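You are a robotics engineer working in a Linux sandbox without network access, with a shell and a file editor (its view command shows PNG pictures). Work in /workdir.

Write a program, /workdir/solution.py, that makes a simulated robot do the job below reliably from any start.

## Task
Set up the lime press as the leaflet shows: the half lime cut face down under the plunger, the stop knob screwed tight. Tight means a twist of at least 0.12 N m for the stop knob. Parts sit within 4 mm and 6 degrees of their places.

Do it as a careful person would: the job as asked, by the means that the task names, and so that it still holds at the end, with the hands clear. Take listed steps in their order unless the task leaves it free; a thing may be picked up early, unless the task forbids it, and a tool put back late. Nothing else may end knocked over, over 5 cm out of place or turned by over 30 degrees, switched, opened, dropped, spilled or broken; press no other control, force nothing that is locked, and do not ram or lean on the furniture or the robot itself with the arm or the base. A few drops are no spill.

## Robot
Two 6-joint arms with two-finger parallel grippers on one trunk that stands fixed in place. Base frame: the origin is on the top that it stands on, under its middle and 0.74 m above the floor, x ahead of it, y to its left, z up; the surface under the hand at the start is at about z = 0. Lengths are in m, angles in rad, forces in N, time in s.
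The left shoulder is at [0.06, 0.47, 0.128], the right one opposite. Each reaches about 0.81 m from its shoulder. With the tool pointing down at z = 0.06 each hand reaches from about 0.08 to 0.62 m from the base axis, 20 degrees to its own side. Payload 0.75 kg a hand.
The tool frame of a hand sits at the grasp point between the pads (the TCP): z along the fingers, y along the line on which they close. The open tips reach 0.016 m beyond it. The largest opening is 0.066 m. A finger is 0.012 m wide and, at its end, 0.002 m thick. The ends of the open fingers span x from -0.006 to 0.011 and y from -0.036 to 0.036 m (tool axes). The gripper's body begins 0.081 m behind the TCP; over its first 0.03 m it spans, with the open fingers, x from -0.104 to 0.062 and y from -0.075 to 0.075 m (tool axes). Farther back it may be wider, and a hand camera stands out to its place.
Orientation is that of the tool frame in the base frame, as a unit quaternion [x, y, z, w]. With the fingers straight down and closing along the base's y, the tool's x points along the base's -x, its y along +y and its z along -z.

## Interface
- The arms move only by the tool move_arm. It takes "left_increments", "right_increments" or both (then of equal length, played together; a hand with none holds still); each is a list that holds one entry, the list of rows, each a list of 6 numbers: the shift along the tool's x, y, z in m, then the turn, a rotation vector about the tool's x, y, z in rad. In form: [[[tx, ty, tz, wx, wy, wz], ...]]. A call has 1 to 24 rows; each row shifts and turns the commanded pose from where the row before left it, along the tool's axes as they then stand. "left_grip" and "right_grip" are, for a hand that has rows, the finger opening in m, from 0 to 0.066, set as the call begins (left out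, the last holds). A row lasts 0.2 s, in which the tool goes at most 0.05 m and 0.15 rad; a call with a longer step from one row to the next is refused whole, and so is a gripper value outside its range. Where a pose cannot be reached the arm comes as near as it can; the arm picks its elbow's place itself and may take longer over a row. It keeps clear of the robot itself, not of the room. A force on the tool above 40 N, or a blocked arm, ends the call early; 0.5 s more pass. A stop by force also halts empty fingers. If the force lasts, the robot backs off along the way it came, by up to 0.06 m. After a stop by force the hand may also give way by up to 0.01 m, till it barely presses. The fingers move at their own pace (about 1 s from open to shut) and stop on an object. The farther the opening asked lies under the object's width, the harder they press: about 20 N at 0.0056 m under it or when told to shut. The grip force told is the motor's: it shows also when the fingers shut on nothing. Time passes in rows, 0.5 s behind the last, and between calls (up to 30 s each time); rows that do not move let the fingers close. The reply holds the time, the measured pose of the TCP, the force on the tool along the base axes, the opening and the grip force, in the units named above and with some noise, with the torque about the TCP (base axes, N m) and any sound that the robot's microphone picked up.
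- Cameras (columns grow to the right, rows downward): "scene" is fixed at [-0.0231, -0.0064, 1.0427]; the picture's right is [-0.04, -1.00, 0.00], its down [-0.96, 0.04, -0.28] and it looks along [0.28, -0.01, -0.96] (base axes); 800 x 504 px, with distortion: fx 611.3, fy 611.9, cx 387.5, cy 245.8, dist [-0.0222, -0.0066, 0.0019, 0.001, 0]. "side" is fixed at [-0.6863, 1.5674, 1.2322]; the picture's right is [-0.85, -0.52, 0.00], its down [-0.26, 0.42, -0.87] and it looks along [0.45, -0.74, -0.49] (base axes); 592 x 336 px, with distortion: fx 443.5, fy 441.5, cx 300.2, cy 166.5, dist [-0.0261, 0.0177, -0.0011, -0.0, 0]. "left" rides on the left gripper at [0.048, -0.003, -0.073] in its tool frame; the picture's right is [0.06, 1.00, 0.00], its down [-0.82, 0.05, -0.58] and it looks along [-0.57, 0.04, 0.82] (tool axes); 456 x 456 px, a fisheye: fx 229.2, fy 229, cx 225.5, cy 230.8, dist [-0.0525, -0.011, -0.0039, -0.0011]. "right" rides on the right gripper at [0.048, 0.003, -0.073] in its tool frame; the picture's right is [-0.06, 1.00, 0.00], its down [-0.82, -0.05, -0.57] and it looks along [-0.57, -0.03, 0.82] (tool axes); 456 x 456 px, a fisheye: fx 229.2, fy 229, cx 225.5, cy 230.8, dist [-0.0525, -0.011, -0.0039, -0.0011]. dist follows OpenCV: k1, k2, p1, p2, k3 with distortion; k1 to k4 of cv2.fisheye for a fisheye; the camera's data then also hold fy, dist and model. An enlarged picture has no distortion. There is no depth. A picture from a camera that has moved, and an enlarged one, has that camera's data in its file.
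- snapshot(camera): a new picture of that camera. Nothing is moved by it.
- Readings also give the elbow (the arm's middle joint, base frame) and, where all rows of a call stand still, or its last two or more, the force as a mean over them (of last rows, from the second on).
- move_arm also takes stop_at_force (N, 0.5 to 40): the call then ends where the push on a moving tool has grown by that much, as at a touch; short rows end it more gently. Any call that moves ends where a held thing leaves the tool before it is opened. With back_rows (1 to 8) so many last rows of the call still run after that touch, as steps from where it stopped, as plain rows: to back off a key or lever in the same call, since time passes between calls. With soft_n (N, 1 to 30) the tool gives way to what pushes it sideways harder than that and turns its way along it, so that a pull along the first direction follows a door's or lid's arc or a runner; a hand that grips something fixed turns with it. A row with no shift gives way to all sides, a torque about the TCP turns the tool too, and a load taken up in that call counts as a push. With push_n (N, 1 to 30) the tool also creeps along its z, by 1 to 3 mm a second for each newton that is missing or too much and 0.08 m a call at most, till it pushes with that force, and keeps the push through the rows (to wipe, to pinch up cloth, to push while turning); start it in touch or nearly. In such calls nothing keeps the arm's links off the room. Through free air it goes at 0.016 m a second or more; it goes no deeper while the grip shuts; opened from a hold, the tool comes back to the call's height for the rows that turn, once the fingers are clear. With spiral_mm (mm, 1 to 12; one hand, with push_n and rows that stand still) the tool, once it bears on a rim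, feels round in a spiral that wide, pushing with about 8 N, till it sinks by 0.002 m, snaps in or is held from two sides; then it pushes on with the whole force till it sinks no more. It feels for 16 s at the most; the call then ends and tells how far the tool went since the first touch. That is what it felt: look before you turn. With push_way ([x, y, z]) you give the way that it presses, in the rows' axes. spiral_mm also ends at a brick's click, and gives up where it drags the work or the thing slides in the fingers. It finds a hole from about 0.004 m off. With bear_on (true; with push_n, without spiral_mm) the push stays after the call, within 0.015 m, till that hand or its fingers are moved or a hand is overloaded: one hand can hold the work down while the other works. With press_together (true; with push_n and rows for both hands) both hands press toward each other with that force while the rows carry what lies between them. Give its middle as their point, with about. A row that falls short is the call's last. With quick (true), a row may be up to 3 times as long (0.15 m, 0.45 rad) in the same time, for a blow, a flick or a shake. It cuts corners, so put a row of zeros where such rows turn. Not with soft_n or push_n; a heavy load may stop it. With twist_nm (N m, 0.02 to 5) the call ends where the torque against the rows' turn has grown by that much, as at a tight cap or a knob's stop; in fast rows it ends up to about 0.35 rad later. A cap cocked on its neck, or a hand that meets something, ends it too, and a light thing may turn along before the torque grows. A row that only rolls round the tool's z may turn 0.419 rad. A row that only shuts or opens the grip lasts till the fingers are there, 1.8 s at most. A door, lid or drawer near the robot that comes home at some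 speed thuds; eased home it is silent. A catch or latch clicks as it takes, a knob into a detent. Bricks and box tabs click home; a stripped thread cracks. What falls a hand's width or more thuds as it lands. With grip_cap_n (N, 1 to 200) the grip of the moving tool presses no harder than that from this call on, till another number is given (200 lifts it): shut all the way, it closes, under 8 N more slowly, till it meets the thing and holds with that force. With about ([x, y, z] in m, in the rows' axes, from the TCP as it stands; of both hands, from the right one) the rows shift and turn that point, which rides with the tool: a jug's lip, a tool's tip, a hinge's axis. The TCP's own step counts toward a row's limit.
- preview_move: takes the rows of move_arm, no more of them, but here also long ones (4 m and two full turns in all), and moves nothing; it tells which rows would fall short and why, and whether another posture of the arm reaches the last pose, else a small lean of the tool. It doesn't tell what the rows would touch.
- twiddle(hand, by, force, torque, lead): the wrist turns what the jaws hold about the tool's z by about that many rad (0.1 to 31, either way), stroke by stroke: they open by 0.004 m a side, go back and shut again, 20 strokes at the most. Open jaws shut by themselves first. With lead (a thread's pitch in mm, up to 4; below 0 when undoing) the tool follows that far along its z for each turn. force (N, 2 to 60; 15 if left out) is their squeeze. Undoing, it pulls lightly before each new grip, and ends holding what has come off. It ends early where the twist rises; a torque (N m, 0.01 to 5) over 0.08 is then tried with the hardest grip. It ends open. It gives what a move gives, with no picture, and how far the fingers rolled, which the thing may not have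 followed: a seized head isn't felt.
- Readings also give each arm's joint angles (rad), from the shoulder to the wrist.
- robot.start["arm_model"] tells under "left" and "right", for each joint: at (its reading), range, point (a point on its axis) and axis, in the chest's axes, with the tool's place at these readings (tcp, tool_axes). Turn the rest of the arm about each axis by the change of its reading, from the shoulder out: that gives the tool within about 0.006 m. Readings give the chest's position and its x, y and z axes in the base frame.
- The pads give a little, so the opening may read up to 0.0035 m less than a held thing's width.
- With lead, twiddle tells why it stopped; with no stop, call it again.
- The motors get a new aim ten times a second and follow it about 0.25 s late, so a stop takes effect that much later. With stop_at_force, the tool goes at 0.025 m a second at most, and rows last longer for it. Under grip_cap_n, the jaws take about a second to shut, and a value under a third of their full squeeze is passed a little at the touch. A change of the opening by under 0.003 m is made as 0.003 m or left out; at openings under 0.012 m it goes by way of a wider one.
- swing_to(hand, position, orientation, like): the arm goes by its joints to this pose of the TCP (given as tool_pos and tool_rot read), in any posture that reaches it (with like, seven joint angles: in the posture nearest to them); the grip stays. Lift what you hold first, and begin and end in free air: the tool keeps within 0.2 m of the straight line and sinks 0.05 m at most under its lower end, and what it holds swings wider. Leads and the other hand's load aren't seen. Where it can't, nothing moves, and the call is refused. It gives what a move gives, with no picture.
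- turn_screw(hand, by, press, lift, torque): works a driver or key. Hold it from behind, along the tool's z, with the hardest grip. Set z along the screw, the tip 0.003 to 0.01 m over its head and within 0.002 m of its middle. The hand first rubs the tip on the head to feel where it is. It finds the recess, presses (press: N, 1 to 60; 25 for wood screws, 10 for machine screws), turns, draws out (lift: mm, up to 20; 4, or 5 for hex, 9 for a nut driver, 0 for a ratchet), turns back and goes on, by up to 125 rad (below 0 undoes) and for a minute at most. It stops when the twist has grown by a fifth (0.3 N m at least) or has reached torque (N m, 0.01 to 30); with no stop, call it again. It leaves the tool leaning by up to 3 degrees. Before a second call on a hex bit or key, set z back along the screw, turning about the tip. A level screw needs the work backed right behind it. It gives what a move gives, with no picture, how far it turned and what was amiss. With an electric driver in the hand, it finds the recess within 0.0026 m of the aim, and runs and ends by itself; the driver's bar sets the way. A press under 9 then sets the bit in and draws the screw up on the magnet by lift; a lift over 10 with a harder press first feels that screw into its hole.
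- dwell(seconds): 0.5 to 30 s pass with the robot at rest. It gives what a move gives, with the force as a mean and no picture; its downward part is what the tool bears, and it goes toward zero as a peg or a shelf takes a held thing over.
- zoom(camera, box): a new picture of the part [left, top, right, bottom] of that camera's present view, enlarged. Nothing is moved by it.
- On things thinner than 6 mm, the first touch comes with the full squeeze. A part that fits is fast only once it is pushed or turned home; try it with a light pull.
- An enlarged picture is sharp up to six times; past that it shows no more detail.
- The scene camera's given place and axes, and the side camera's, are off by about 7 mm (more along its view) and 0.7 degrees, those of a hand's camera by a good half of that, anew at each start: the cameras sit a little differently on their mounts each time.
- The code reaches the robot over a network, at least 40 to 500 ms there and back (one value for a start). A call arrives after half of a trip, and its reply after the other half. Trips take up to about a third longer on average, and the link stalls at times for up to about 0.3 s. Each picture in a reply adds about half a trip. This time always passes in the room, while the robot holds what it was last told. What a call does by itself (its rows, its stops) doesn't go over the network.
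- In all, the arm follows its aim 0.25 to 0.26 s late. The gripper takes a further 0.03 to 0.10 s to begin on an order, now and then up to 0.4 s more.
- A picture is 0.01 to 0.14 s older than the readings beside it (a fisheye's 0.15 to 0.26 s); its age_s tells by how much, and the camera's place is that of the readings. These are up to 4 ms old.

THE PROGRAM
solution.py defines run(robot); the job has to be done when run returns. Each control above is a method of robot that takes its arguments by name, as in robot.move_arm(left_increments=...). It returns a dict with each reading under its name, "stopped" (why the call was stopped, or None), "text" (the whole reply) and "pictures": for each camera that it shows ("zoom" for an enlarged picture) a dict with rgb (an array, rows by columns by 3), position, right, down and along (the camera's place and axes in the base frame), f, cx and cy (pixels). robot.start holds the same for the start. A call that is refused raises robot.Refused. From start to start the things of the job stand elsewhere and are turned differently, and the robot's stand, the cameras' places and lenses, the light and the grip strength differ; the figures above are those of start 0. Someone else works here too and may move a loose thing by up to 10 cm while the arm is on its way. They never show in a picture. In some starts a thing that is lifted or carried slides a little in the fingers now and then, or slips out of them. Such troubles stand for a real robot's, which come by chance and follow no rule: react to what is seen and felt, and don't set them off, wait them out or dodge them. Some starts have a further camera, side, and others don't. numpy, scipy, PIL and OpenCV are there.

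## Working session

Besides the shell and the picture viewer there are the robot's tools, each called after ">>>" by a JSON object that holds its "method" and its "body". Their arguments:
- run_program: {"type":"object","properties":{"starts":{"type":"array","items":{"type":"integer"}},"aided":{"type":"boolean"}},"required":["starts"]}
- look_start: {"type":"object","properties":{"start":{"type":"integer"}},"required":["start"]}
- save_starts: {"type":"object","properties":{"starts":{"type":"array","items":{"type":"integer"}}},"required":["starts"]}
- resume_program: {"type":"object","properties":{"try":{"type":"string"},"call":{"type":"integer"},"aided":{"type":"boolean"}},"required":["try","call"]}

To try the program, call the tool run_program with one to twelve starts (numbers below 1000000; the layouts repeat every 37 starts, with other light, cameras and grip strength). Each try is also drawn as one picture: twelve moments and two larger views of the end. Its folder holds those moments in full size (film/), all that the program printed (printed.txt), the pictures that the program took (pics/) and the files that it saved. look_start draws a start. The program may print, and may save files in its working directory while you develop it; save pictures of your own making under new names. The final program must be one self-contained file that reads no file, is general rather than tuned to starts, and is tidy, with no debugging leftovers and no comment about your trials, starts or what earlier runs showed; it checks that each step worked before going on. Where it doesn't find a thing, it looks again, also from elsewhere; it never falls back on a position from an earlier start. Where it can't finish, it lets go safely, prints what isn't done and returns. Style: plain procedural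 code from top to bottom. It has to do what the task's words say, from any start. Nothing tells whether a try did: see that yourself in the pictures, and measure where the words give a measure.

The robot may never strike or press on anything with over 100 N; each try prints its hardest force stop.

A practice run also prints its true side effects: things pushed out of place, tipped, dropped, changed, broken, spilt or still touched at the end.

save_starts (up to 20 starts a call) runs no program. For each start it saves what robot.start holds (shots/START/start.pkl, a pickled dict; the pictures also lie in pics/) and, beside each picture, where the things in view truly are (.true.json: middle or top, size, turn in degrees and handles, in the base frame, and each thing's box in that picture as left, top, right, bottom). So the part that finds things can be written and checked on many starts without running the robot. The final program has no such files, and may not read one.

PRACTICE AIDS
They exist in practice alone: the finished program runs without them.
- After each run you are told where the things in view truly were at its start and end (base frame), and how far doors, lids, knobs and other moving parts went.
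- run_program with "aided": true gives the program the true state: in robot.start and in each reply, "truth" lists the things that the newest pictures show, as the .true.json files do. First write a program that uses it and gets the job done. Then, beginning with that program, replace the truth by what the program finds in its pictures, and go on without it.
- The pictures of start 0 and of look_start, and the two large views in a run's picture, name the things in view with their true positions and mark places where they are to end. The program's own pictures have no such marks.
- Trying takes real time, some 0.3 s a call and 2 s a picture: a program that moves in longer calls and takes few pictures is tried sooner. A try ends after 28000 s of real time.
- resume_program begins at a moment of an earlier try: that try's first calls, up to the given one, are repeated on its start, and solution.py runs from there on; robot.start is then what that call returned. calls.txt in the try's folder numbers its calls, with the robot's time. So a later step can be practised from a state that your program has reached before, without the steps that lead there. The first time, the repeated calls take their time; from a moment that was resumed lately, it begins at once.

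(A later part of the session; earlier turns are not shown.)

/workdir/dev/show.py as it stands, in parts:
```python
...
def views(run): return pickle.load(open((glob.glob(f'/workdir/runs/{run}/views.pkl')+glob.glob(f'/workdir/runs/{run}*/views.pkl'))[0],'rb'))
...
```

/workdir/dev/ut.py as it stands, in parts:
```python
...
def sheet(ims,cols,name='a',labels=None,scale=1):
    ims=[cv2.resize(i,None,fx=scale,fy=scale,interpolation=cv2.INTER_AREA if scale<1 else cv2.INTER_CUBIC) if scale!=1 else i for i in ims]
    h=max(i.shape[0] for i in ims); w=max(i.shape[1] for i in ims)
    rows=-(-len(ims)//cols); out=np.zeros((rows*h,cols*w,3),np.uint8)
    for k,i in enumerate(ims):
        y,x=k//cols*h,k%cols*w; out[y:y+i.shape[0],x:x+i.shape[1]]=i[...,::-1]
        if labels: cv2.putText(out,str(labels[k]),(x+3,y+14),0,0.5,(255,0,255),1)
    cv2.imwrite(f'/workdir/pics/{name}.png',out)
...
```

```bash
cd /workdir/dev && cat p11*.py
```

```text
# ---------------------------------------------------------------- taking and setting down

STACK = ["base", "glass", "collar", "strainer", "lime", "bar", "knob"]
# The height of the fingertips on each part and its width there in mm, and the squeeze in N.
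GRIPS = {"glass": (44, 51.6, 10), "collar": (9.5, 58, 10), "strainer": (10, 58, 10), "lime": (4.5, 45, 4.5),
         "bar": (45, 39.6, 18), "knob": (11, 28, 16)}
# How high each part sits over the underside of the one below, and how deep it goes into or over it, in mm.
SEATS = {"glass": (17.5, 8), "collar": (53, 7), "strainer": (14.8, 7), "lime": (13.2, 5), "bar": (25.5, 60),
         "knob": (53.3, 13)}
# To turn a tumbled part over: the height at which it is gripped and how far from the TCP in mm, and the lean in
# degrees from which it rights itself.
TURNING = {"glass": (40, 4, 20), "collar": (11, 13, 68), "strainer": (9, 13, 70), "lime": (2, 7, 59),
           "bar": (51, 8, 16), "knob": (20, 10, 12)}
AZIMUTHS = np.arange(0, 360, 6) * DEG
HOVER = 35 * MM
THREAD_START = 178.3 * MM


def grip_on(name, azimuth, tilt):
    """The tool's pose in a part's frame, with the part's axis through the pads; through their ends if it is upright."""
    rot = pointing(azimuth, tilt)
    height, pad = GRIPS[name][0], (7 * np.sin(tilt), 0, 15)
    if is_tumbled(name):
        height, pad = TURNING[name][0], (0, 0, TURNING[name][1])
    return pose_of((height * UP - rot @ pad) * MM, rot)


def lifted(tool, rise):
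    """The tool's pose raised in the plane between the fingers."""
    return shifted(tool, rise * unit(UP - tool[2, 1] * tool[:3, 1]))


def seat_of(name):
    """Where a part of the stack belongs: on the one below it, and toward the press's axis so that no drift adds up."""
    below = belief[STACK[STACK.index(name) - 1]]
    point = carry(below, SEATS[name][0] * MM * UP)
    point[:2] += (1 if name == "bar" else 0.55) * (belief["base"][:2, 3] - point[:2])
    if name == "knob":
        point = carry(belief["base"], (POST_X, 0, THREAD_START))
    return pose_of(point, belief["base"][:3, :3])


def costs_round(hand, pose, grip, rise, skin, things, step=1):
    """The awkwardness of a grip on a part at this pose, and above it, for each turn about the part's axis."""
    here, costs = joints(hand), []
    for turn in AZIMUTHS[::step]:
        tool = pose @ pose_of(rot=rot_z(turn)) @ grip
        costs.append(awkwardness(hand, [tool, lifted(tool, rise)], skin, things)
                     + 0.05 * np.linalg.norm(joints_for(hand, tool) - here))
    return np.array(costs)


def free_spots(name):
    """A few level places on the board or beside it where a part has room."""
    points, size = GRID[::5, ::5].reshape(-1, 2), np.abs(skin_of(name)[:, :2]).max() + 12 * MM
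    others = [(belief[other], body) for other in BODIES if other in belief and other not in (name, "board")
              for body in BODIES[other]]
    room = np.min([footprint(pose, body, points) for pose, body in others + ROBOT + now["room"]], axis=0) - size
    edge = footprint(belief["board"], BODIES["board"][0], points)
    merit = np.minimum(room, 0.07) - 0.4 * np.linalg.norm(points - belief["board"][:2, 3], axis=1)
    merit[(room < 0) | (np.abs(edge) < size) | (edge > 0.15) | (points[:, 0] < 0.12)] = -np.inf
    found = []
    while len(found) < 5 and merit.max() > -np.inf:
        found.append(points[np.argmax(merit)])
        merit[np.linalg.norm(points - found[-1], axis=1) < 0.07] = -np.inf
    return [ground_under(point) for point in found]


def best_rest(hand, name, grip, places):
    """The cost and the tool's pose for leaving a part so that it stands upright, or else so that it lies ready for
    another turn. The part may have to fall the last bit, where the hand's body would touch the table first."""
    skin, things, steady = hand_skin(min(GRIPS[name][1] + 9, 66) * MM), solids([name]), TURNING[name][2]
    choices = [(1e6, None)]
    for lean, cost in ((0, 0), (steady / 2, 1), (steady, 2), (180 if name == "lime" else 90, 25)):
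        for sign in (1, -1) if lean % 180 else (1,):
            tool = resting(name, np.zeros(3), rot_of(sign * lean * DEG * grip[:3, 1])) @ grip
            fall = max(0, 10 * MM - carry(tool, HAND_SKIN)[:, 2].min())
            for place in places if fall < 30 * MM else ():
                for turn in AZIMUTHS[::3]:
                    goal = pose_of(place + fall * UP, rot_z(turn)) @ tool
                    choices.append((awkwardness(hand, [goal, shifted(goal, HOVER * UP)], skin, things)
                                    + cost + fall / (2.5 * MM), goal))
    return min(choices, key=lambda choice: choice[0])


def best_grip(hand, name):
    """The cost and the grip that suit best both where the part lies and where it is to go."""
    skin, choices = hand_skin(min(GRIPS[name][1] + 20, 66) * MM), [(1e6, None)]
    around, around_seat, places = solids(), solids([name]), free_spots(name)
    for tilt in (np.arange(-165, 166, 5) if is_tumbled(name) else np.arange(0, 46, 5)) * DEG:
        grip = grip_on(name, 0, tilt)
        costs = costs_round(hand, belief[name], grip, HOVER, skin, around)
        if not is_tumbled(name):
            there = costs_round(hand, seat_of(name), grip, (SEATS[name][1] + 16) * MM, skin, around_seat)
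            costs += np.minimum(there, np.roll(there, len(there) // 2)) if name == "bar" else there.min()
            costs += 0.6 * (tilt - 28 * DEG)**2
        elif costs.min() < 8:
            costs += best_rest(hand, name, grip, places)[0]
        else:
            continue
        choices.append((costs.min(), grip_on(name, AZIMUTHS[np.argmin(costs)], tilt)))
    return min(choices, key=lambda choice: choice[0])


def holding(hand):
    return abs(opening(hand) / MM - GRIPS[arms[hand]["held"][0]][1] + 1.5) < 4.5


def let_go(hand):
    """Opens the fingers and draws the hand up. Where a rim keeps them from opening, it tries a little higher."""
    name, held = arms[hand]["held"]
    width, lost = min(GRIPS[name][1] + 9, 66) * MM, not holding(hand)
    for _ in range(3):
        set_fingers(hand, width)
        if opening(hand) > width - 2.5 * MM:
            break
        set_fingers(hand, 0, GRIPS[name][2])
        glide(hand, shifted(true_tool(hand), 3 * MM * UP), 1.5 * MM)
    believe(name, true_tool(hand) @ held, doubt_of(2.5 * MM, 4 * DEG))
    if lost:
        del belief[name]
    arms[hand]["held"] = None
    glide(hand, lifted(true_tool(hand), HOVER), 5 * MM)


def lower(hand, goal, gap_left):
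    """Lowers the held part till it hangs just over its seat, and no farther than lets the fingers open."""
    skin, things = hand_skin(opening(hand) + 6 * MM), solids()

    def is_tight(tool):
        return clearances(hand, joints_for(hand, tool), skin, things).min() < 2 * MM

    while gap_left < 8 * MM and is_tight(shifted(goal, gap_left * UP)):
        gap_left += 0.5 * MM
    goal = shifted(goal, gap_left * UP)
    glide(hand, goal, 2.5 * MM, touching=True)
    short = true_tool(hand)[2, 3] - goal[2, 3]
    if short > 1.5 * MM:
        glide(hand, shifted(goal, -min(short, 5 * MM) * UP), 2.5 * MM, touching=True)
    for _ in range(3):
        if true_tool(hand)[2, 3] < goal[2, 3] - 0.8 * MM and is_tight(true_tool(hand)):
            glide(hand, shifted(goal, 1 * MM * UP), 1.5 * MM)
    return holding(hand)


def put_down(hand):
    """Empties the hand: what it still holds is left on a free spot, as nearly upright as can be."""
    for _ in range(3):
        name, held = arms[hand]["held"]
        goal = best_rest(hand, name, inverse(held), free_spots(name))[1] if holding(hand) else None
        if goal is not None and travel(hand, shifted(goal, HOVER * UP)):
            check_hold(hand)
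            if np.linalg.norm(gap(held, arms[hand]["held"][1]) * [1, 1, 1, 0.03, 0.03, 0.03]) < 4 * MM:
                lower(hand, goal, 0.5 * MM)
                break
    let_go(hand)


def pick(hand, name):
    """Takes up a part in a way that lets it be set in its place, or be turned upright if it has tumbled."""
    _, width, force = GRIPS[name]
    set_fingers(hand, (width + 20) * MM)
    for rise, play, lean in ((0.09, 5 * MM, 5 * DEG), (HOVER, 2 * MM, 0.5 * DEG)):
        cost, grip = best_grip(hand, name)
        if cost > (60 if rise == HOVER else 1e5):
            return False
        above = [lifted(belief[name] @ grip, r) for r in np.linspace(rise, HOVER, 4)]
        if not travel(hand, next((tool for tool in above if joint_room(joints_for(hand, tool)).min() >= 0), above[-1])):
            return False
        loosen("board", doubt_of((1 * MM, 1 * MM, 0), (0, 0, 0.3 * DEG)))
        loosen(name, doubt_of((play, play, 0.2 * play), lean))
        view = take(hand)
        look(view, "board")
        if not look(view, name, 20):
            return False
        if width < 50:
            look(close_up(view, middle_of(name, belief[name]), 0.04), name)
        rest_on_top(name)
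    goal = belief[name] @ grip
    settle(hand, lifted(goal, HOVER), 2 * MM, 2)
    if not (glide(hand, lifted(goal, 11 * MM), 5 * MM) and glide(hand, goal, 3 * MM) and settle(hand, goal, 1.4 * MM)):
        return False
    above = lifted(true_tool(hand), HOVER)
    held = inverse(true_tool(hand)) @ belief[name]
    set_fingers(hand, 0, force)
    held[1, 3] -= carry(held, GRIPS[name][0] * MM * UP)[1]
    arms[hand]["held"] = name, held
    if not holding(hand):
        let_go(hand)
        return False
    if glide(hand, above, 5 * MM) and check_hold(hand):
        return True
    put_down(hand)
    return False


def check_hold(hand, guides=()):
    """Measures the held part and the things it is to be set on. Gives those of them all that it saw."""
    name, view = arms[hand]["held"][0], take(hand)
    if not (holding(hand) and look_at_held(view, hand)):
        return []
    seen = [guide for guide in guides if look(view, guide, 12)]
    if name in ("lime", "knob"):
        near = close_up(view, carry(belief[name], 5 * MM * UP), 0.033)
        look_at_held(near, hand)
        if "strainer" in seen and name == "lime":
            look(near, "strainer")
    return [name] + seen


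def bring(hand, name):
    """Brings the held part over its seat, checking both by eye. Gives the tool's pose for the part in its seat."""
    depth, guides, looks = SEATS[name][1] * MM, ["base"] + now["placed"][-2:], 0
    skin, step = hand_skin(min(GRIPS[name][1] + 9, 66) * MM), len(AZIMUTHS) // 2 if name == "bar" else 1
    for _ in range(8):
        grip = inverse(arms[hand]["held"][1])
        turn = heading(true_tool(hand)[:3, 1]) - heading((seat_of(name) @ grip)[:3, 1])
        goal = seat_of(name) @ pose_of(rot=rot_z(np.pi * round(turn / np.pi) if name == "bar" else turn)) @ grip
        above = shifted(goal, (depth + 7 * MM) * UP)
        if looks > 1 and is_near(hand, above, (0.3 + 0.7 * looks) * MM):
            return goal
        if is_near(hand, above, 14 * MM) and in_reach(hand, above):
            settle(hand, above, 1.2 * MM, 2)
        else:
            costs = costs_round(hand, seat_of(name), grip, depth + 12 * MM, skin, solids(), step)
            goal = seat_of(name) @ pose_of(rot=rot_z(AZIMUTHS[::step][np.argmin(costs)])) @ grip
            if costs.min() > 200 or not travel(hand, shifted(goal, (depth + 16 * MM) * UP)):
                return None
        seen = check_hold(hand, guides)
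        if not seen:
            return None
        looks += len(seen) > 1
    return None


def start_on_thread(hand, goal):
    """Presses the held knob over the post's tip, feeling round for it if need be. Tells whether it went on."""
    low = shifted(goal, -4 * MM * UP)
    glide(hand, shifted(goal, 7 * MM * UP), 2.5 * MM)
    glide(hand, low, 1.5 * MM, touching=True)
    for radius in (0, 1.5 * MM, 2.5 * MM, 3.5 * MM):
        if radius:
            ring = [shifted(low, radius * rot_z(a)[:, 0]) for a in np.arange(20) * np.pi / 10] + [low]
            follow(hand, [joints_for(hand, pose) for pose in ring], touching=True)
        if true_tool(hand)[2, 3] < goal[2, 3] + 2.4 * MM:
            break
    return bool(check_hold(hand, ["base", "bar"])) and abs(belief["knob"][2, 3] - seat_of("knob")[2, 3]) < 2.6 * MM


def see_in_place(hand, name, play=1 * MM):
    """Looks for a part where it belongs, and tells whether it is thereabouts."""
    view = take(hand)
    follow_base(view, play)
    seat = seat_of(name)
    if name == "knob":
        believe(name, shifted(seat, -3 * MM * UP), doubt_of((1 * MM, 1 * MM, 3 * MM), 0.5 * DEG))
        view = close_up(view, carry(seat, 12 * MM * UP), 0.035)
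    else:
        facing = heading(belief[name][:3, 0]) if name in belief else heading(seat[:3, 0])
        believe(name, pose_of(seat[:3, 3], rot_z(facing)), doubt_of(3 * MM, 4 * DEG))
    tie(name, np.diag([1, 1, 1, 0, 0, 0]) @ np.eye(len(spread))[block("base")])
    return look(view, name, 20)


def is_seated(name):
    miss = belief[name][:3, 3] - seat_of(name)[:3, 3]
    high_enough = miss[2] > (-9 if name == "knob" else -2.5) * MM
    return (np.linalg.norm(miss[:2]) < 3.6 * MM and miss[2] < 2.5 * MM and high_enough
            and angle_between(belief[name][:3, 2], UP) < (8 if name == "lime" else 5) * DEG)


def set_in_place(name):
    """Puts one part in its place with the right hand, and looks whether it sits there. A part that has tumbled is
    only turned and put down again."""
    tumbled = is_tumbled(name)
    if not pick("right", name):
        return False
    goal = None if tumbled else bring("right", name)
    fall = (3.5 if name == "lime" else 1.2) * MM
    if goal is None or not (start_on_thread("right", goal) if name == "knob" else lower("right", goal, fall)):
        put_down("right")
        return False
    let_go("right")
    return see_in_place("right", name) and is_seated(name)


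def study(name, spot):
    """Looks closely, from one side and if need be from the other, how a part lies on a spot."""
    for side in (0.9, -0.9):
        travel("right", lookout("right", spot[:3, 3] + 0.02 * UP, 0.2, side))
        view = take("right")
        follow_base(view, 1 * MM)
        near = close_up(view, spot[:3, 3] + 0.02 * UP, 0.8 * np.abs(skin_of(name)).max() + 0.025)
        if make_out(near, name, spot) and lowest_point(name, belief[name])[2] > spot[2, 3] - 8 * MM:
            return True
    belief.pop(name, None)
    return False


def relocate(name):
    """Looks for a part on the table, then on the press, then on the table again from nearer by."""
    for attempts in (1, 0, 5):
        if not attempts:
            if study(name, seat_of(name)):
                return
            continue
        park("right")
        if find([name], attempts, fallen=True):
            pose = belief[name]
            if study(name, pose_of(ground_under(middle_of(name, pose)), rot_z(heading(pose[:3, 0])))):
                rest_on_top(name)
                return


def take_stock():
    """After a setback: sees where the base now is, whether the last part placed still sits, and where the next is."""
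    park("right")
    view = take("scene")
    if not follow_base(view, 25 * MM, 60):
        follow_base(view, 40 * MM, 200)
    loosen("board", doubt_of((10 * MM, 10 * MM, 0), (0, 0, 3 * DEG)))
    look(view, "board", 20)
    for side in (0.4, -0.4):
        travel("right", lookout("right", belief["base"][:3, 3] + 0.1 * UP, 0.24, side))
        if all(see_in_place("right", name, 4 * MM) and is_seated(name) for name in now["placed"][-1:]):
            break
    else:
        belief.pop(now["placed"].pop())
        return
    follow_base(take("right"), 4 * MM)
    for name in STACK[len(now["placed"]) + 1:][:1]:
        relocate(name)
```

```bash
cd /workdir/dev && cat p12*.py p13*.py x_debug.py build.py L D
```

```text
# ---------------------------------------------------------------- screwing the stop knob down

STROKE = 2.6
TIGHT = 0.12


def screwing_pose(hand, tilt):
    """The pose at which a stroke begins: the tool's axis through the knob's head, the wrist rolled back."""
    head = carry(belief["knob"], 20 * MM * UP)
    rot = pointing(heading(head - SHOULDER[hand]), tilt) @ rot_z(-STROKE)
    return pose_of(head - 6 * MM * rot[:, 2], rot)


def screwing_plan(hands):
    """The one of these hands that can best turn the knob, and the least lean with which it reaches there."""
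    skin, things, choices = hand_skin(44 * MM), solids(["knob"]), []
    for hand in hands:
        for tilt in np.arange(0, 25) * DEG:
            tool = screwing_pose(hand, tilt)
            cost = awkwardness(hand, [tool, shifted(tool, 25 * MM * UP)], skin, things)
            choices.append((cost + 12 * tilt + 0.3 * (hand == "left"), hand, tilt))
    return min(choices)[1:]


def roll(hand, angle, step, **options):
    """Turns the last joint alone to this angle."""
    start = arms[hand]["command"]
    count = int(abs(angle - start[5]) / step) + 1
    return send(hand, list(np.linspace(start, np.r_[start[:5], angle], count + 1)[1:]), **options)


def twist(hand, count):
    """The mean of so many readings of the torque on the last joint, with its friction."""
    felt = []
    for _ in range(count):
        felt.append(-true_tool(hand)[:3, 2] @ now["reading"][hand + "_ft_torque"])
        send(hand, [])
    return np.mean(felt)


def false_twist(hand):
    """How much of the torque may come from the pads' rocking on the knob, when the hand leans."""
    return 0.25 * angle_between(true_tool(hand)[:3, 2], -UP)


def bear_down(hand, depth):
    """Presses the knob down, which keeps the base from sliding and lets the hand follow the thread."""
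    glide(hand, shifted(true_tool(hand), -depth * UP), 2 * MM, touching=True)


def grip_knob(hand):
    """Centres the open fingers on the knob and shuts them lightly."""
    for _ in range(4):
        if not see_in_place(hand, "knob", 2 * MM):
            return False
        goal = screwing_pose(*screwing_plan([hand]))
        far = np.linalg.norm(gap(goal, true_tool(hand))[:3]) > 12 * MM
        settle(hand, goal, 0.9 * MM)
        if not far:
            break
    set_fingers(hand, 0, 12)
    return abs(opening(hand) - 27 * MM) < 4 * MM


def runs_freely(hand, idle):
    """Turns the knob through one stroke, or till it resists. Adds the twists felt on the way to the idle ones."""
    bear_down(hand, 8 * MM)
    while arms[hand]["command"][5] < STROKE - 0.1:
        through = roll(hand, min(arms[hand]["command"][5] + 1.3, STROKE), 0.06, twist_nm=0.06 + false_twist(hand))
        felt = twist(hand, 3)
        if not through or felt > 0.1 + false_twist(hand):
            return False
        idle.append(felt)
    return True


def wring(hand, idle):
    """Turns on a little with the hardest grip. Gives the twist that this took, beyond the idle one."""
    set_fingers(hand, 0)
    bear_down(hand, 14 * MM)
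    idle += false_twist(hand)
    for _ in range(11):
        roll(hand, min(arms[hand]["command"][5] + 0.04, JOINT_HIGH[5]), 0.02)
        felt = twist(hand, 5) - idle
        if felt > 1.7 * TIGHT:
            break
    return (felt + twist(hand, 5) - idle) / 2


def screw_down(hand):
    """Turns the knob stroke by stroke, till it is at the foot of the thread and tight in two grips running."""
    idle, firm = [0.04], 0
    for _ in range(16):
        if not grip_knob(hand):
            return False
        resists = firm or not runs_freely(hand, idle)
        firm = firm + 1 if resists and wring(hand, np.mean(idle)) > 1.15 * TIGHT else 0
        if firm > 1 and belief["knob"][2, 3] < seat_of("knob")[2, 3] - 4.5 * MM:
            return True
        set_fingers(hand, 42 * MM)
        roll(hand, -STROKE, 0.13)
    return False


def tighten():
    """Screws the knob tight with the hand that suits, and takes that hand away."""
    hand, tight = screwing_plan(SHOULDER)[0], False
    if hand == "left":
        park("right")
    if hand == "right" or calibrate(hand):
        set_fingers(hand, 42 * MM)
        tight = travel(hand, shifted(screwing_pose(*screwing_plan([hand])), 25 * MM * UP)) and screw_down(hand)
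        set_fingers(hand, 42 * MM)
        glide(hand, shifted(true_tool(hand), 25 * MM * UP), 5 * MM)
    park(hand)
    return tight


# ---------------------------------------------------------------- the job

PARTS = ["lime", "collar", "bar", "knob", "strainer", "glass"]
SETBACKS = 16


def assemble():
    """Sets the parts in their places in the leaflet's order, from the first that is missing. Tells whether all sit."""
    for name in STACK[len(now["placed"]) + 1:]:
        if not (name in belief and (is_seated(name) or set_in_place(name))):
            return False
        now["placed"].append(name)
    return True


def run(robot):
    begin(robot)
    for hand in SHOULDER:
        park(hand)
    if not find(["board", "base"]):
        print("Not done: could not find the press and its board; nothing was moved")
        return
    find(PARTS, 1)
    if not calibrate("right"):
        print("Not done: the hand's camera could not make out the press; nothing was moved")
        return
    face_threaded_post("right")
    find(name for name in PARTS if name not in belief)
    for _ in range(SETBACKS):
        if assemble() and tighten():
            return
        take_stock()
    park("right")
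    print("Not done: the stop knob is not tight")
    for name in STACK[len(now["placed"]) + 1:]:
        print("Not done: the", name, "is not in its place")
import pickle, time as _time, traceback
np.set_printoptions(precision=1, suppress=True, linewidth=200)
DBG = {"n": 0, "truth": {}, "log": [], "views": [], "depth": 0}
def say(*a):
    DBG["log"].append("%6.1f " % now["reading"]["time"] + " ".join(str(x) for x in a))
def _truth(name):
    t = DBG["truth"].get(name)
    return None if t is None else np.array(t["centre"])
class Spy:
    def __init__(self, robot):
        self.robot, self.start, self.Refused = robot, robot.start, robot.Refused
    def __getattr__(self, call):
        def go(**kw):
            DBG["n"] += 1
            try:
                r = getattr(self.robot, call)(**kw)
            except self.Refused as e:
                say("REFUSED", call, e); raise
            for t in r.get("truth") or []: DBG["truth"][t["name"].split()[-1]] = t
            if r.get("stopped"): say("STOPPED", call, r["stopped"])
            for k in r:
                if "out of reach" in k: say("STOPPED short", k[:5], r[k][-110:])
            if call in ("twiddle",) or "sound" in r: say("TEXT", call, {k: v for k, v in r.items() if k not in now["reading"] or k == "sound"}, r["text"][:300])
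            return r
        return go
_fit = fit
def fit(views, shape, expected, doubt, tries=0):
    pose, share, info = _fit(views, shape, expected, doubt, tries)
    name = next((n for n, s in SHAPES.items() if s is shape), "other")
    v = views[0]
    if "camera" in v and not DBG["depth"]:
        g = gap(pose, expected); k = len(DBG["views"])
        tr = _truth(name); extra = ""
        if tr is not None:
            t = DBG["truth"][name]
            extra = "| vs truth %s tilt %.1f/%.1f" % ((carry(pose, [0, 0, t["size"][2] / 2]) - tr) / MM, angle_between(pose[:3, 2], UP) / DEG, t["tilt"])
        px = trace(v, shape, pose)[0]
        say("#%d c%d fit %s %s share %.2f n %d step %s %s" % (k, DBG["n"], v["camera"], name, share, len(px), g[:3] / MM, g[3:] / DEG), extra)
        if "png" not in v: v["png"] = cv2.imencode(".png", v["rgb"])[1]; v["mask"] = cv2.imencode(".png", v["open"])[1]
        DBG["views"].append(dict({a: b for a, b in v.items() if a not in ("tones", "open", "rgb", "blockers")}, name=name, expected=expected, doubt=doubt,
            found=pose, share=share, px=px, tries=tries, belief={n: b.copy() for n, b in belief.items()}, truth=dict(DBG["truth"]),
            held={h: a.get("held") for h, a in arms.items()}, tool={h: true_tool(h) for h in arms}, reading={a: b for a, b in now["reading"].items() if a not in ("pictures", "truth")}))
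    return pose, share, info
_make_out = make_out
def make_out(view, name, spot):
    global look
    _look = look
    def look(*a):
        DBG["depth"] = 0
        return _look(*a)
    DBG["depth"] = 1
    try:
        return _make_out(view, name, spot)
    finally:
        look = _look; DBG["depth"] = 0
_send = send
def send(hand, commands, **options):
    rec = dict(hand=hand, c0=arms[hand]["command"].copy(), q0=joints(hand), commands=np.array(commands), trim=arms[hand]["trim"].copy(), options=options, held=arms[hand]["held"] and arms[hand]["held"][0], n=DBG["n"])
    r = _send(hand, commands, **options)
    rec.update(q1=joints(hand), raw=now["reading"][hand + "_joint angles"], rot=now["reading"][hand + "_tool_rot"], pos=now["reading"][hand + "_tool_pos"], W=np.r_[now["reading"][hand + "_force"], now["reading"][hand + "_ft_torque"]], ok=r, aim=DBG.pop("aim", None))
    DBG.setdefault("moves", []).append(rec)
    return r
_follow = follow
def follow(hand, path, touching=False, **options):
    DBG["aim"] = (np.array(path), touching)
    return _follow(hand, path, touching, **options)
def _wrap(fname):
    f = globals()[fname]
    def g(*a, **k):
        t0 = _time.process_time(); r = f(*a, **k)
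        words = [x for x in a if isinstance(x, str)]
        extra = ""
        if fname in ("settle", "glide", "travel"):
            m = gap(a[1], true_tool(a[0])); extra = "miss %s %s at %s F %s" % (m[:3] / MM, m[3:] / DEG, true_tool(a[0])[:3, 3] / MM, now["reading"][a[0] + "_force"])
        if fname == "set_fingers": extra = "%.1f -> %.1f F %.1f" % (a[1] / MM, opening(a[0]) / MM, now["reading"][a[0] + "_gripper_force"])
        if fname in ("study", "make_out") and r:
            n = words[0]; extra = "tilt %.0f / %s" % (angle_between(belief[n][:3, 2], UP) / DEG, DBG["truth"].get(n, {}).get("tilt"))
        if fname == "lower": extra = "miss %s at %s" % (gap(a[1], true_tool(a[0]))[:3] / MM, true_tool(a[0])[:3, 3] / MM)
        if fname == "best_grip" and r[1] is not None: extra = "cost %.2f tilt %.0f az %.0f" % (r[0], angle_between(r[1][:3, 2], -UP) / DEG, heading((belief[a[1]] @ r[1])[:3, 1]) / DEG - 90)
        if fname == "look_at_held" and r:
            G = inverse(arms[a[1]]["held"][1]); extra = "tip in part %s tilt %.1f roll %.1f" % (carry(G, [0, 0, 0.015]) / MM, angle_between(G[:3, 2], -UP) / DEG, np.arcsin(G[2, 1]) / DEG)
        if fname == "calibrate": extra = "offsets %s" % (belief[a[0]] / DEG)
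        if fname == "is_seated": extra = "miss %s tilt %.1f" % ((belief[a[0]][:3, 3] - seat_of(a[0])[:3, 3]) / MM, angle_between(belief[a[0]][:3, 2], UP) / DEG)
        if fname in ("wring", "twist"): extra = "%.3f q5 %.2f lag %.3f tool %s" % (r, joints(a[0])[5], arms[a[0]]["command"][5] - joints(a[0])[5], true_tool(a[0])[:3, 3] / MM)
        if fname == "screwing_plan": extra = "%s %.0f" % (r[0], r[1] / DEG)
        if fname == "grip_knob": extra = "bottom %.1f base %s %.1f" % (belief["knob"][2, 3] / MM, belief["base"][:2, 3] / MM, heading(belief["base"][:3, 0]) / DEG)
        say("c%d" % DBG["n"], fname, *words, r if isinstance(r, (bool, np.bool_)) else "", extra, "(%.0fs)" % (_time.process_time() - t0) if _time.process_time() - t0 > 3 else "")
        return r
    globals()[fname] = g
for _f in "settle glide travel set_fingers best_grip look_at_held calibrate is_seated pick bring find face_threaded_post set_in_place take_stock start_on_thread see_in_place grip_knob wring twist screwing_plan put_down tighten anchor let_go study relocate make_out best_rest_ lower".split():
    if _f in globals(): _wrap(_f)
_job = globals().get("job") or run
def run(robot):
    try:
        _job(Spy(robot))
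    except Exception:
        print(traceback.format_exc()[-400:]); say(traceback.format_exc())
    open("debug.txt", "w").write("\n".join(DBG["log"]) + "\n")
    pickle.dump(DBG["views"], open("views.pkl", "wb")); pickle.dump(DBG.get("moves"), open("moves.pkl", "wb"))
def checkpoint(tag):
    k = DBG.setdefault("tags", {}); k[tag] = k.get(tag, 0) + 1; tag += str(k[tag]) if k[tag] > 1 else ""
    pickle.dump((DBG["n"] + DBG.get("base", 0), belief, spread, arms, (now["room"], now["placed"])), open("cp_%s.pkl" % tag, "wb"))
    say("CHECKPOINT", tag, DBG["n"] + DBG.get("base", 0))
def restore(robot, blob):
    import base64
    n, b, s, a, room = pickle.loads(base64.b64decode(blob))
    belief.update(b); spread[:] = s; arms.update(a); DBG["base"] = n
    now.update(robot=robot, reading=robot.start if "time" in robot.start else robot.dwell(seconds=0.5), room=room[0], placed=room[1])
def assemble():
    for name in STACK[len(now["placed"]) + 1:]:
        checkpoint(name)
        if not (name in belief and (is_seated(name) or set_in_place(name))):
            return False
        now["placed"].append(name)
    checkpoint("screw")
    return True
import sys,glob
parts=sorted(glob.glob('/workdir/dev/p[0-9]*_*.py'))
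src=''.join(open(p).read() for p in parts)
for extra in sys.argv[1:]: src+='\n\n'+open(extra).read()
open('/workdir/solution.py','w').write(src)
print(len(src.split('\n')),'lines')
#!/bin/bash
# L run [from_time to_time [all]]
f=$(ls -d /workdir/runs/$1 /workdir/runs/$1* 2>/dev/null | head -1)/debug.txt
if [ -z "$2" ]; then grep -E "STOPPED|REFUSED|TEXT|CHECKPOINT|False|is_seated.*True|screwing_plan|wring|Error" $f | grep -vE " settle |is_seated.*False.*miss \[ *-?[0-9]{2,}" | sed -e 's/(the readings are.*//; s/; the commanded.*//; s/ right / /' | cut -c1-130
else awk -v a=$2 -v b=$3 '$1+0>=a && $1+0<=b' $f | { if [ -z "$4" ]; then grep -vE " glide | twist | fit right board"; else grep -E "$4"; fi; } | sed -e 's/(the readings are.*//; s/; the commanded.*//; s/ right / /; s/  */ /g; s/\[ /[/g' | cut -c1-170; fi
#!/bin/bash
f=$(ls -d /workdir/runs/$1 | head -1)/debug.txt
grep -E "DROPPING|STOPPED|REFUSED|Error| study | pick | lower |is_seated.*True|best_grip.*tilt ([5-9].|1..) |best_grip [a-z]+ [a-z]+ +$| find False|travel False" $f | awk -v a=${2:-0} -v b=${3:-99999} '$1+0>=a && $1+0<=b' | sed -e 's/ right / /; s/  */ /g; s/\[ /[/g; s/ c[0-9]* / /; s/([0-9]*s)//; s/miss.*at/at/' | cut -c1-90
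```

```bash
cd /workdir/dev && ls ../runs | tail -30; cat show.py; cat lib.py; cat offs.py; cat offs3.py; cat wr.py
```

```text
031_start9
032_start10
032_start12
032_start16
033_start12
034_start16
035_start50
035_start51
035_start52
035_start54
035_start55
035_start56
035_start57
035_start58
035_start59
035_start60
035_start61
035_start62
036_start63
036_start64
036_start65
036_start66
036_start68
036_start69
036_start70
036_start71
036_start72
036_start73
036_start74
036_start77
import sys
from ut import *
def views(run): return pickle.load(open((glob.glob(f'/workdir/runs/{run}/views.pkl')+glob.glob(f'/workdir/runs/{run}*/views.pkl'))[0],'rb'))
def tile(v,size=380,crop=True):
    im=cv2.imdecode(v['png'],1); px=v['px']
    if crop and len(px):
        c=(px.min(0)+px.max(0))/2; h=max(np.ptp(px,axis=0).max()*0.7,40)
    else: c=np.array(im.shape[1::-1])/2; h=max(im.shape)/2
    s=size/(2*h); M=np.array([[s,0,size/2-s*c[0]],[0,s,size/2-s*c[1]]])
    out=cv2.warpAffine(im,M,(size,size),flags=cv2.INTER_CUBIC)
    for p in px: cv2.circle(out,tuple(np.round((M@[*p,1])*8).astype(int)),6,(255,0,0),-1,cv2.LINE_AA,3)
    return out
if __name__=='__main__':
    ims=[];lab=[]; crop='-f' not in sys.argv
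    for a in sys.argv[1:]:
        if a=='-f': continue
        if '_' in a: V=views(a); continue
        v=V[int(a)]; ims.append(tile(v,crop=crop)); lab.append('#%s %s %.2f'%(a,v['name'],v['share']))
    sheet(ims,4,'a',lab)
import glob
exec(''.join(open(p).read() for p in sorted(glob.glob('/workdir/dev/p[0-9]*_*.py'))))
from ut import *
np.set_printoptions(precision=1,suppress=True,linewidth=220)
def run_dir(r): return (glob.glob(f'/workdir/runs/{r}')+glob.glob(f'/workdir/runs/{r}*'))[0]
def load_cp(r,tag):
    n,b,s,a,room=pickle.load(open(run_dir(r)+f'/cp_{tag}.pkl','rb'))
    belief.clear(); belief.update(b); spread[:]=s; arms.update(a); now.update(room=room[0],placed=room[1])
def load_view(r,k):
    v=pickle.load(open(run_dir(r)+'/views.pkl','rb'))[k]
    belief.clear(); belief.update(v['belief']); now['reading']=v['reading']
    for h in v['held']: arms[h]['held']=v['held'][h]
    return v
def names_of(leaving_out=()):
    held=[a['held'][0] for a in arms.values() if a['held']]
    return [n+str(i) for n in BODIES for i,b in enumerate(BODIES[n]) if n in belief and n not in leaving_out and n not in held]+['table','foot','foot2','trunk','s1','s2','s3','s4','wall','leaflet','x']
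def audit(hand,path,width,every=1):
    skin=hand_skin(width,arms[hand]['held']); things=solids(); N=names_of()
    for q in path[::every]:
        c=clearances(hand,q,skin,things); k=np.argmin(c); t=true_tool(hand,q)
        elbow,wrist,_,_=links_at(hand,q+belief[hand]); pts=np.concatenate([carry(t,skin),np.linspace(wrist,elbow,10)])
        j=np.argmin(distances(things,pts)[k])
        print(t[:3,3]/MM,'q',q.round(2).tolist(),N[k],'%.1f'%(c[k]/MM),skin[j]/MM if j<len(skin) else 'arm')
def rebuild(v):
    """A saved view, ready for fitting again."""
    belief.clear(); belief.update({k:b.copy() for k,b in v['belief'].items()}); now['reading']=v['reading']
    w=view_of(dict(v,rgb=cv2.imdecode(v['png'],1)),v['pose']); w['open']=cv2.imdecode(v['mask'],0); name=v['name']
    w['blockers']=[({"pieces": SHAPES["base"]["pieces"][1:]} if o=="base" else SHAPES[o], belief[o]) for o in SHAPES if o in belief and o not in (name,"board") and name in belief and np.linalg.norm(gap(belief[o],belief[name])[:3])<0.28]
    return w
def all_views(r): return pickle.load(open(run_dir(r)+'/views.pkl','rb'))
def tile(w,shape,pose,size=380):
    px=trace(w,shape,pose)[0]; im=w['rgb']
    if len(px): c=(px.min(0)+px.max(0))/2; h=max(np.ptp(px,axis=0).max()*0.7,40)
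    else: c=np.array(im.shape[1::-1])/2; h=max(im.shape)/2
    s=size/(2*h); M=np.array([[s,0,size/2-s*c[0]],[0,s,size/2-s*c[1]]]); out=cv2.warpAffine(im,M,(size,size),flags=cv2.INTER_CUBIC)
    for p in px: cv2.circle(out,tuple(np.round((M@[*p,1])*8).astype(int)),6,(255,0,0),-1,cv2.LINE_AA,3)
    return out
import sys,glob,pickle,numpy as np,re
np.set_printoptions(precision=1,suppress=True,linewidth=200)
for d in sorted(sum([glob.glob(f'/workdir/runs/{r}*') for r in sys.argv[1:]],[])):
    try: V=pickle.load(open(d+'/views.pkl','rb'))
    except Exception: continue
    T=V[-1]['truth']; b=np.array(T['base']['centre'])[:2]; a=np.radians(T['base']['turn'] if 'turn' in T['base'] else 0)
    prev=b; s=''
    for n in ('glass','collar','strainer','lime','bar'):
        c=np.array(T[n]['centre'])[:2]; s+='%s %.1f(%.1f) '%(n[:3],1000*np.linalg.norm(c-b),1000*np.linalg.norm(c-prev)); prev=c
    L=open(d+'/debug.txt').read()
    print(d.split('/')[-1],s,'lime-bar %.1f'%(1000*np.linalg.norm(np.array(T['lime']['centre'])[:2]-T['bar']['centre'][:2])),'wring',re.findall(r'wring \w+ +(\S+)',L),'setbacks',L.count('take_stock'))
print(T['glass'],T['base'])
from lib import *
import sys,re
np.set_printoptions(precision=1,suppress=True,linewidth=200,floatmode='fixed')
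print('run tilt tip(x,y,z tool-h) fall | arm drift xy(tool) | lime move minus drift | strainer move | hang est-true | final to axis | pick z miss')
for d in sorted(sum([glob.glob(f'/workdir/runs/{r}*') for r in sys.argv[1:]],[])):
    try: V=pickle.load(open(d+'/views.pkl','rb'))
    except Exception: continue
    L=open(d+'/debug.txt').read().split('\n')
    for i,l in enumerate(L):
        if re.search(r'see_in_place right lime',l) and any('let_go' in x for x in L[i-4:i]):
            k=int(re.search(r'#(\d+)',L[i-1]).group(1)); v=V[k]; u=V[k-2]; T,U=v['truth'],u['truth']
            tool=u['tool']['right']; y=unit(tool[:2,1]); x=np.array([-y[1],y[0]])*np.sign(np.array([-y[1],y[0]])@tool[:2,0]); A=np.array([x,y])
            lo=[x_ for x_ in L[i-14:i] if ' lower ' in x_][-1]; at=np.array(re.search(r'at \[(.*?)\]',lo).group(1).split(),float); miss=np.array(re.search(r'miss \[(.*?)\]',lo).group(1).split(),float)
            drift=at-tool[:3,3]/MM; c=lambda T,n:np.array(T[n]['centre'])/MM
            held=tool@u['held']['right'][1]; tip=(carry(tool,15*MM*UP)-held[:3,3])/MM
            j=max(n for n in range(i) if 'pick right lime True' in L[n]); se=[x_ for x_ in L[j-22:j] if ' settle ' in x_]; pm=re.search(r'miss \[(.*?)\]',se[-1]).group(1).split()[2] if se else ''
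            print(d[-7:],'%2.0f'%(angle_between(tool[:3,2],-UP)/DEG),np.r_[A@tip[:2],tip[2]],'%.1f'%(c(U,'lime')[2]+drift[2]-c(T,'lime')[2]),'|',A@-miss[:2],'|',A@(c(T,'lime')-c(U,'lime')-drift)[:2],'|',A@(c(T,'strainer')-c(U,'strainer'))[:2],'|',A@((held[:3,3]-u['belief']['base'][:3,3])/MM-c(U,'lime')+c(U,'base'))[:2],'| %.1f'%np.linalg.norm((c(T,'lime')-c(T,'base'))[:2]),pm)
import sys,glob,re
for d in sorted(sum([glob.glob(f'/workdir/runs/{r}*') for r in sys.argv[1:]],[])):
    L=open(d+'/debug.txt').read().split('\n')
    g=[i for i,l in enumerate(L) if 'grip_knob' in l]
    if not g: continue
    plan=[l for l in L if 'screwing_plan' in l][-1].split()[-2:]
    seq=[(float(m.group(2)),float(m.group(1))) for l in L[g[-1]:] for m in [re.search(r' twist \w+ +(\S+) q5 (\S+)',l)] if m]
    st=[i for i,l in enumerate(L) if i>g[-1] and 'STOPPED' in l]
    n0=sum(' twist ' in l for l in L[g[-1]:st[-1]]) if st else 0
    idle=[float(m.group(1)) for l in L[:g[-1]] for m in [re.search(r' twist \w+ +(\S+) q5',l)] if m]
    import numpy as np
    print(d[-7:],plan[0][0],plan[1],'n%d'%len(g),'z',re.search(r'bottom (\S+)',L[g[-1]]).group(1),'idle %.0f+-%.0f'%(100*np.median(idle),100*np.std(idle)),'S' if st else '-','q %.2f:'%seq[n0][0],' '.join('%.0f/%.0f'%(100*(q-seq[n0][0]),100*t) for q,t in seq[n0+1:]))
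```

```bash
cd /workdir/dev && for r in ../runs/035* ../runs/036*; do echo -n "$r: "; awk '/face_threaded_post/{exit} /calibrate/{f=1} f && /fit right other/{printf "%s ", $8}' $r/debug.txt; echo; done
```

```text
../runs/035_start50: 0.52 0.66 0.53 0.59 0.55 0.73 0.87 0.64 
../runs/035_start51: 0.55 0.81 0.79 0.63 
../runs/035_start52: 0.49 0.75 0.64 0.54 
../runs/035_start54: 0.55 0.64 0.65 0.68 0.46 0.52 0.71 0.59 0.70 0.81 0.65 0.61 
../runs/035_start55: 0.43 0.68 0.68 0.60 0.43 0.65 0.66 0.69 
../runs/035_start56: 0.82 0.57 0.39 0.73 
../runs/035_start57: 0.54 0.87 0.77 0.59 
../runs/035_start58: 0.68 0.61 0.32 0.68 
../runs/035_start59: 0.47 0.78 0.63 0.54 
../runs/035_start60: 0.47 0.92 0.69 0.52 
../runs/035_start61: 0.71 0.53 0.47 0.84 
../runs/035_start62: 0.51 0.58 0.66 0.58 0.40 0.79 0.92 0.69 
../runs/036_start63: 0.43 0.78 0.67 0.51 
../runs/036_start64: 0.47 0.64 0.75 0.52 
../runs/036_start65: 0.59 0.55 0.44 0.79 
../runs/036_start66: 0.79 0.60 0.54 0.80 
../runs/036_start68: 
../runs/036_start69: 0.65 0.62 0.45 0.65 0.79 0.58 0.55 0.98 
../runs/036_start70: 0.46 0.72 0.67 0.64 0.55 0.85 0.87 0.73 
../runs/036_start71: 0.56 0.67 0.74 0.50 
../runs/036_start72: 0.00 0.71 0.62 0.63 0.53 0.72 0.67 0.73 0.00 0.00 0.70 0.65 0.58 0.72 0.61 0.71 
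../runs/036_start73: 0.61 0.58 0.47 0.78 0.72 0.57 0.51 0.94 
../runs/036_start74: 0.38 0.77 0.56 0.58 
../runs/036_start77: 0.44 0.59 0.59 0.55 0.55 0.86 0.92 0.66 
```

```bash
cd /workdir/dev && grep -E "fit right other" ../runs/036_start72/debug.txt | cut -c1-110; python3 - <<'E'
from show import *
V=views('036_start72')
idx=[i for i,v in enumerate(V) if v['name']=='other']
ims=[cv2.resize(cv2.imdecode(V[i]['png'],1),(380,380)) for i in idx[::2]]
sheet(ims,4,'a',['#%d'%i for i in idx[::2]])
E
```

```text
  56.2 #17 c24 fit right other share 0.00 n 9 step [-0.1  0.4  0.1] [-0. -0. -0.] 
  56.2 #18 c24 fit right other share 0.71 n 13 step [-0.2  0.4 -0.1] [-0. -0. -0.] 
  56.2 #19 c25 fit right other share 0.62 n 69 step [0.5 0.9 0.6] [-0.1  0.   0. ] 
  56.2 #20 c25 fit right other share 0.63 n 60 step [ 0.3  1.  -0.1] [-0.1  0.   0. ] 
  73.5 #22 c30 fit right other share 0.53 n 72 step [-1.1 -0.4 -0.3] [ 0.1 -0.2 -0. ] 
  73.5 #23 c30 fit right other share 0.72 n 59 step [-1.2  0.1  0.8] [ 0.  -0.1 -0. ] 
  73.5 #24 c31 fit right other share 0.67 n 56 step [-0.4 -0.5 -0.2] [ 0.1 -0.  -0. ] 
  73.5 #25 c31 fit right other share 0.73 n 47 step [-0.4 -0.6 -0.3] [ 0. -0. -0.] 
  85.6 #27 c35 fit right other share 0.00 n 0 step [0. 0. 0.] [0. 0. 0.] 
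  85.6 #28 c35 fit right other share 0.00 n 0 step [0. 0. 0.] [0. 0. 0.] 
  85.6 #29 c36 fit right other share 0.70 n 66 step [0.3 0.6 0.5] [-0.1 -0.   0. ] 
  85.6 #30 c36 fit right other share 0.65 n 55 step [-0.1  0.6 -0.2] [-0. -0.  0.] 
  93.0 #32 c39 fit right other share 0.58 n 72 step [-0.5  0.1 -0.1] [0.  0.1 0. ] 
  93.0 #33 c39 fit right other share 0.72 n 59 step [-0.4  0.4  0.3] [-0. -0. -0.] 
  93.0 #34 c40 fit right other share 0.61 n 57 step [-0.4  0.2 -0. ] [0. 0. 0.] 
  93.0 #35 c40 fit right other share 0.71 n 47 step [-0.8 -0.4 -0.9] [ 0. -0. -0.] 
```

View /workdir/pics/a.png

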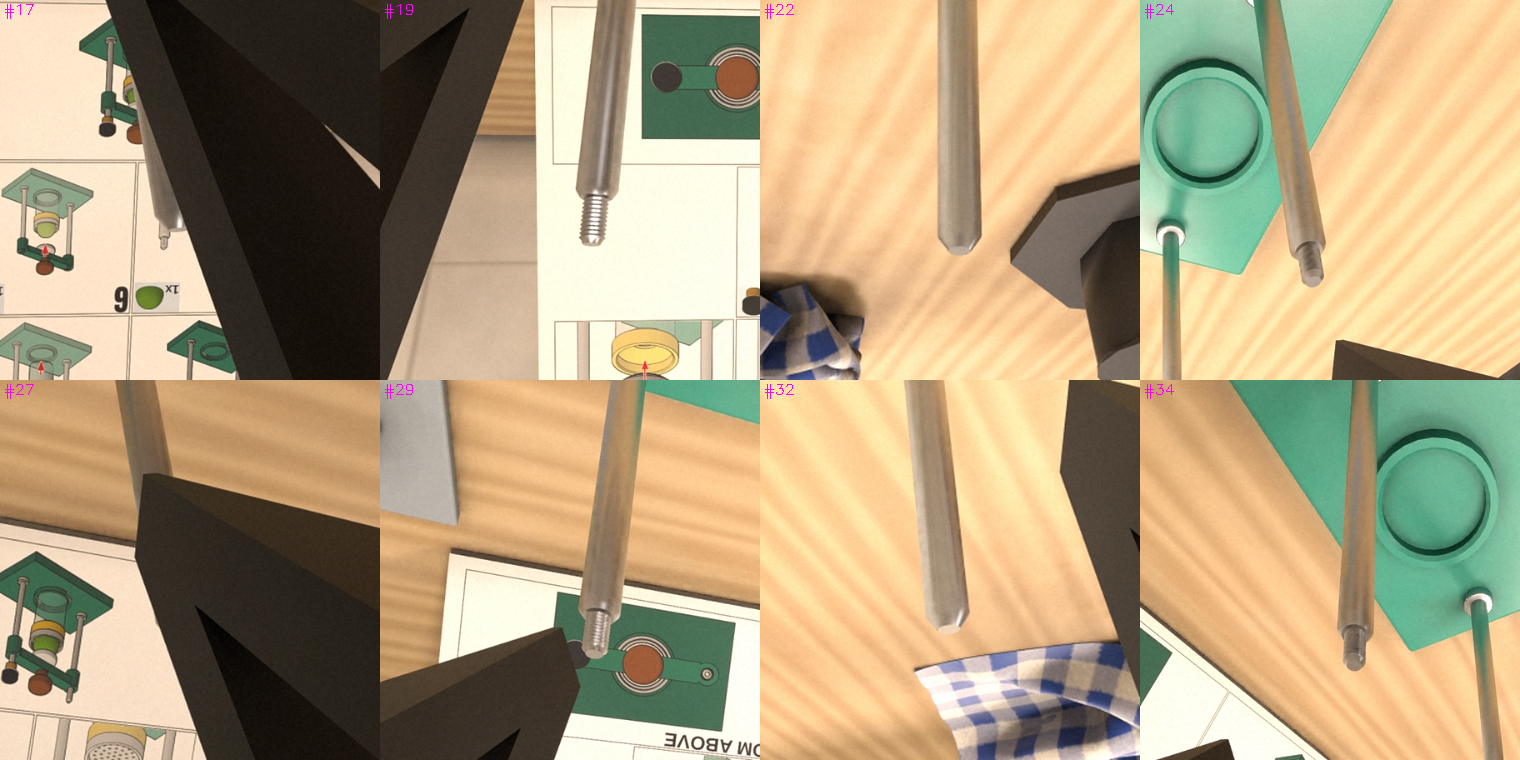

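```bash
cd /workdir/dev && python3 show.py 036_start72 19 20 24 25 29 30 34 35 22 23 32 33
```

```text
(no output)
```

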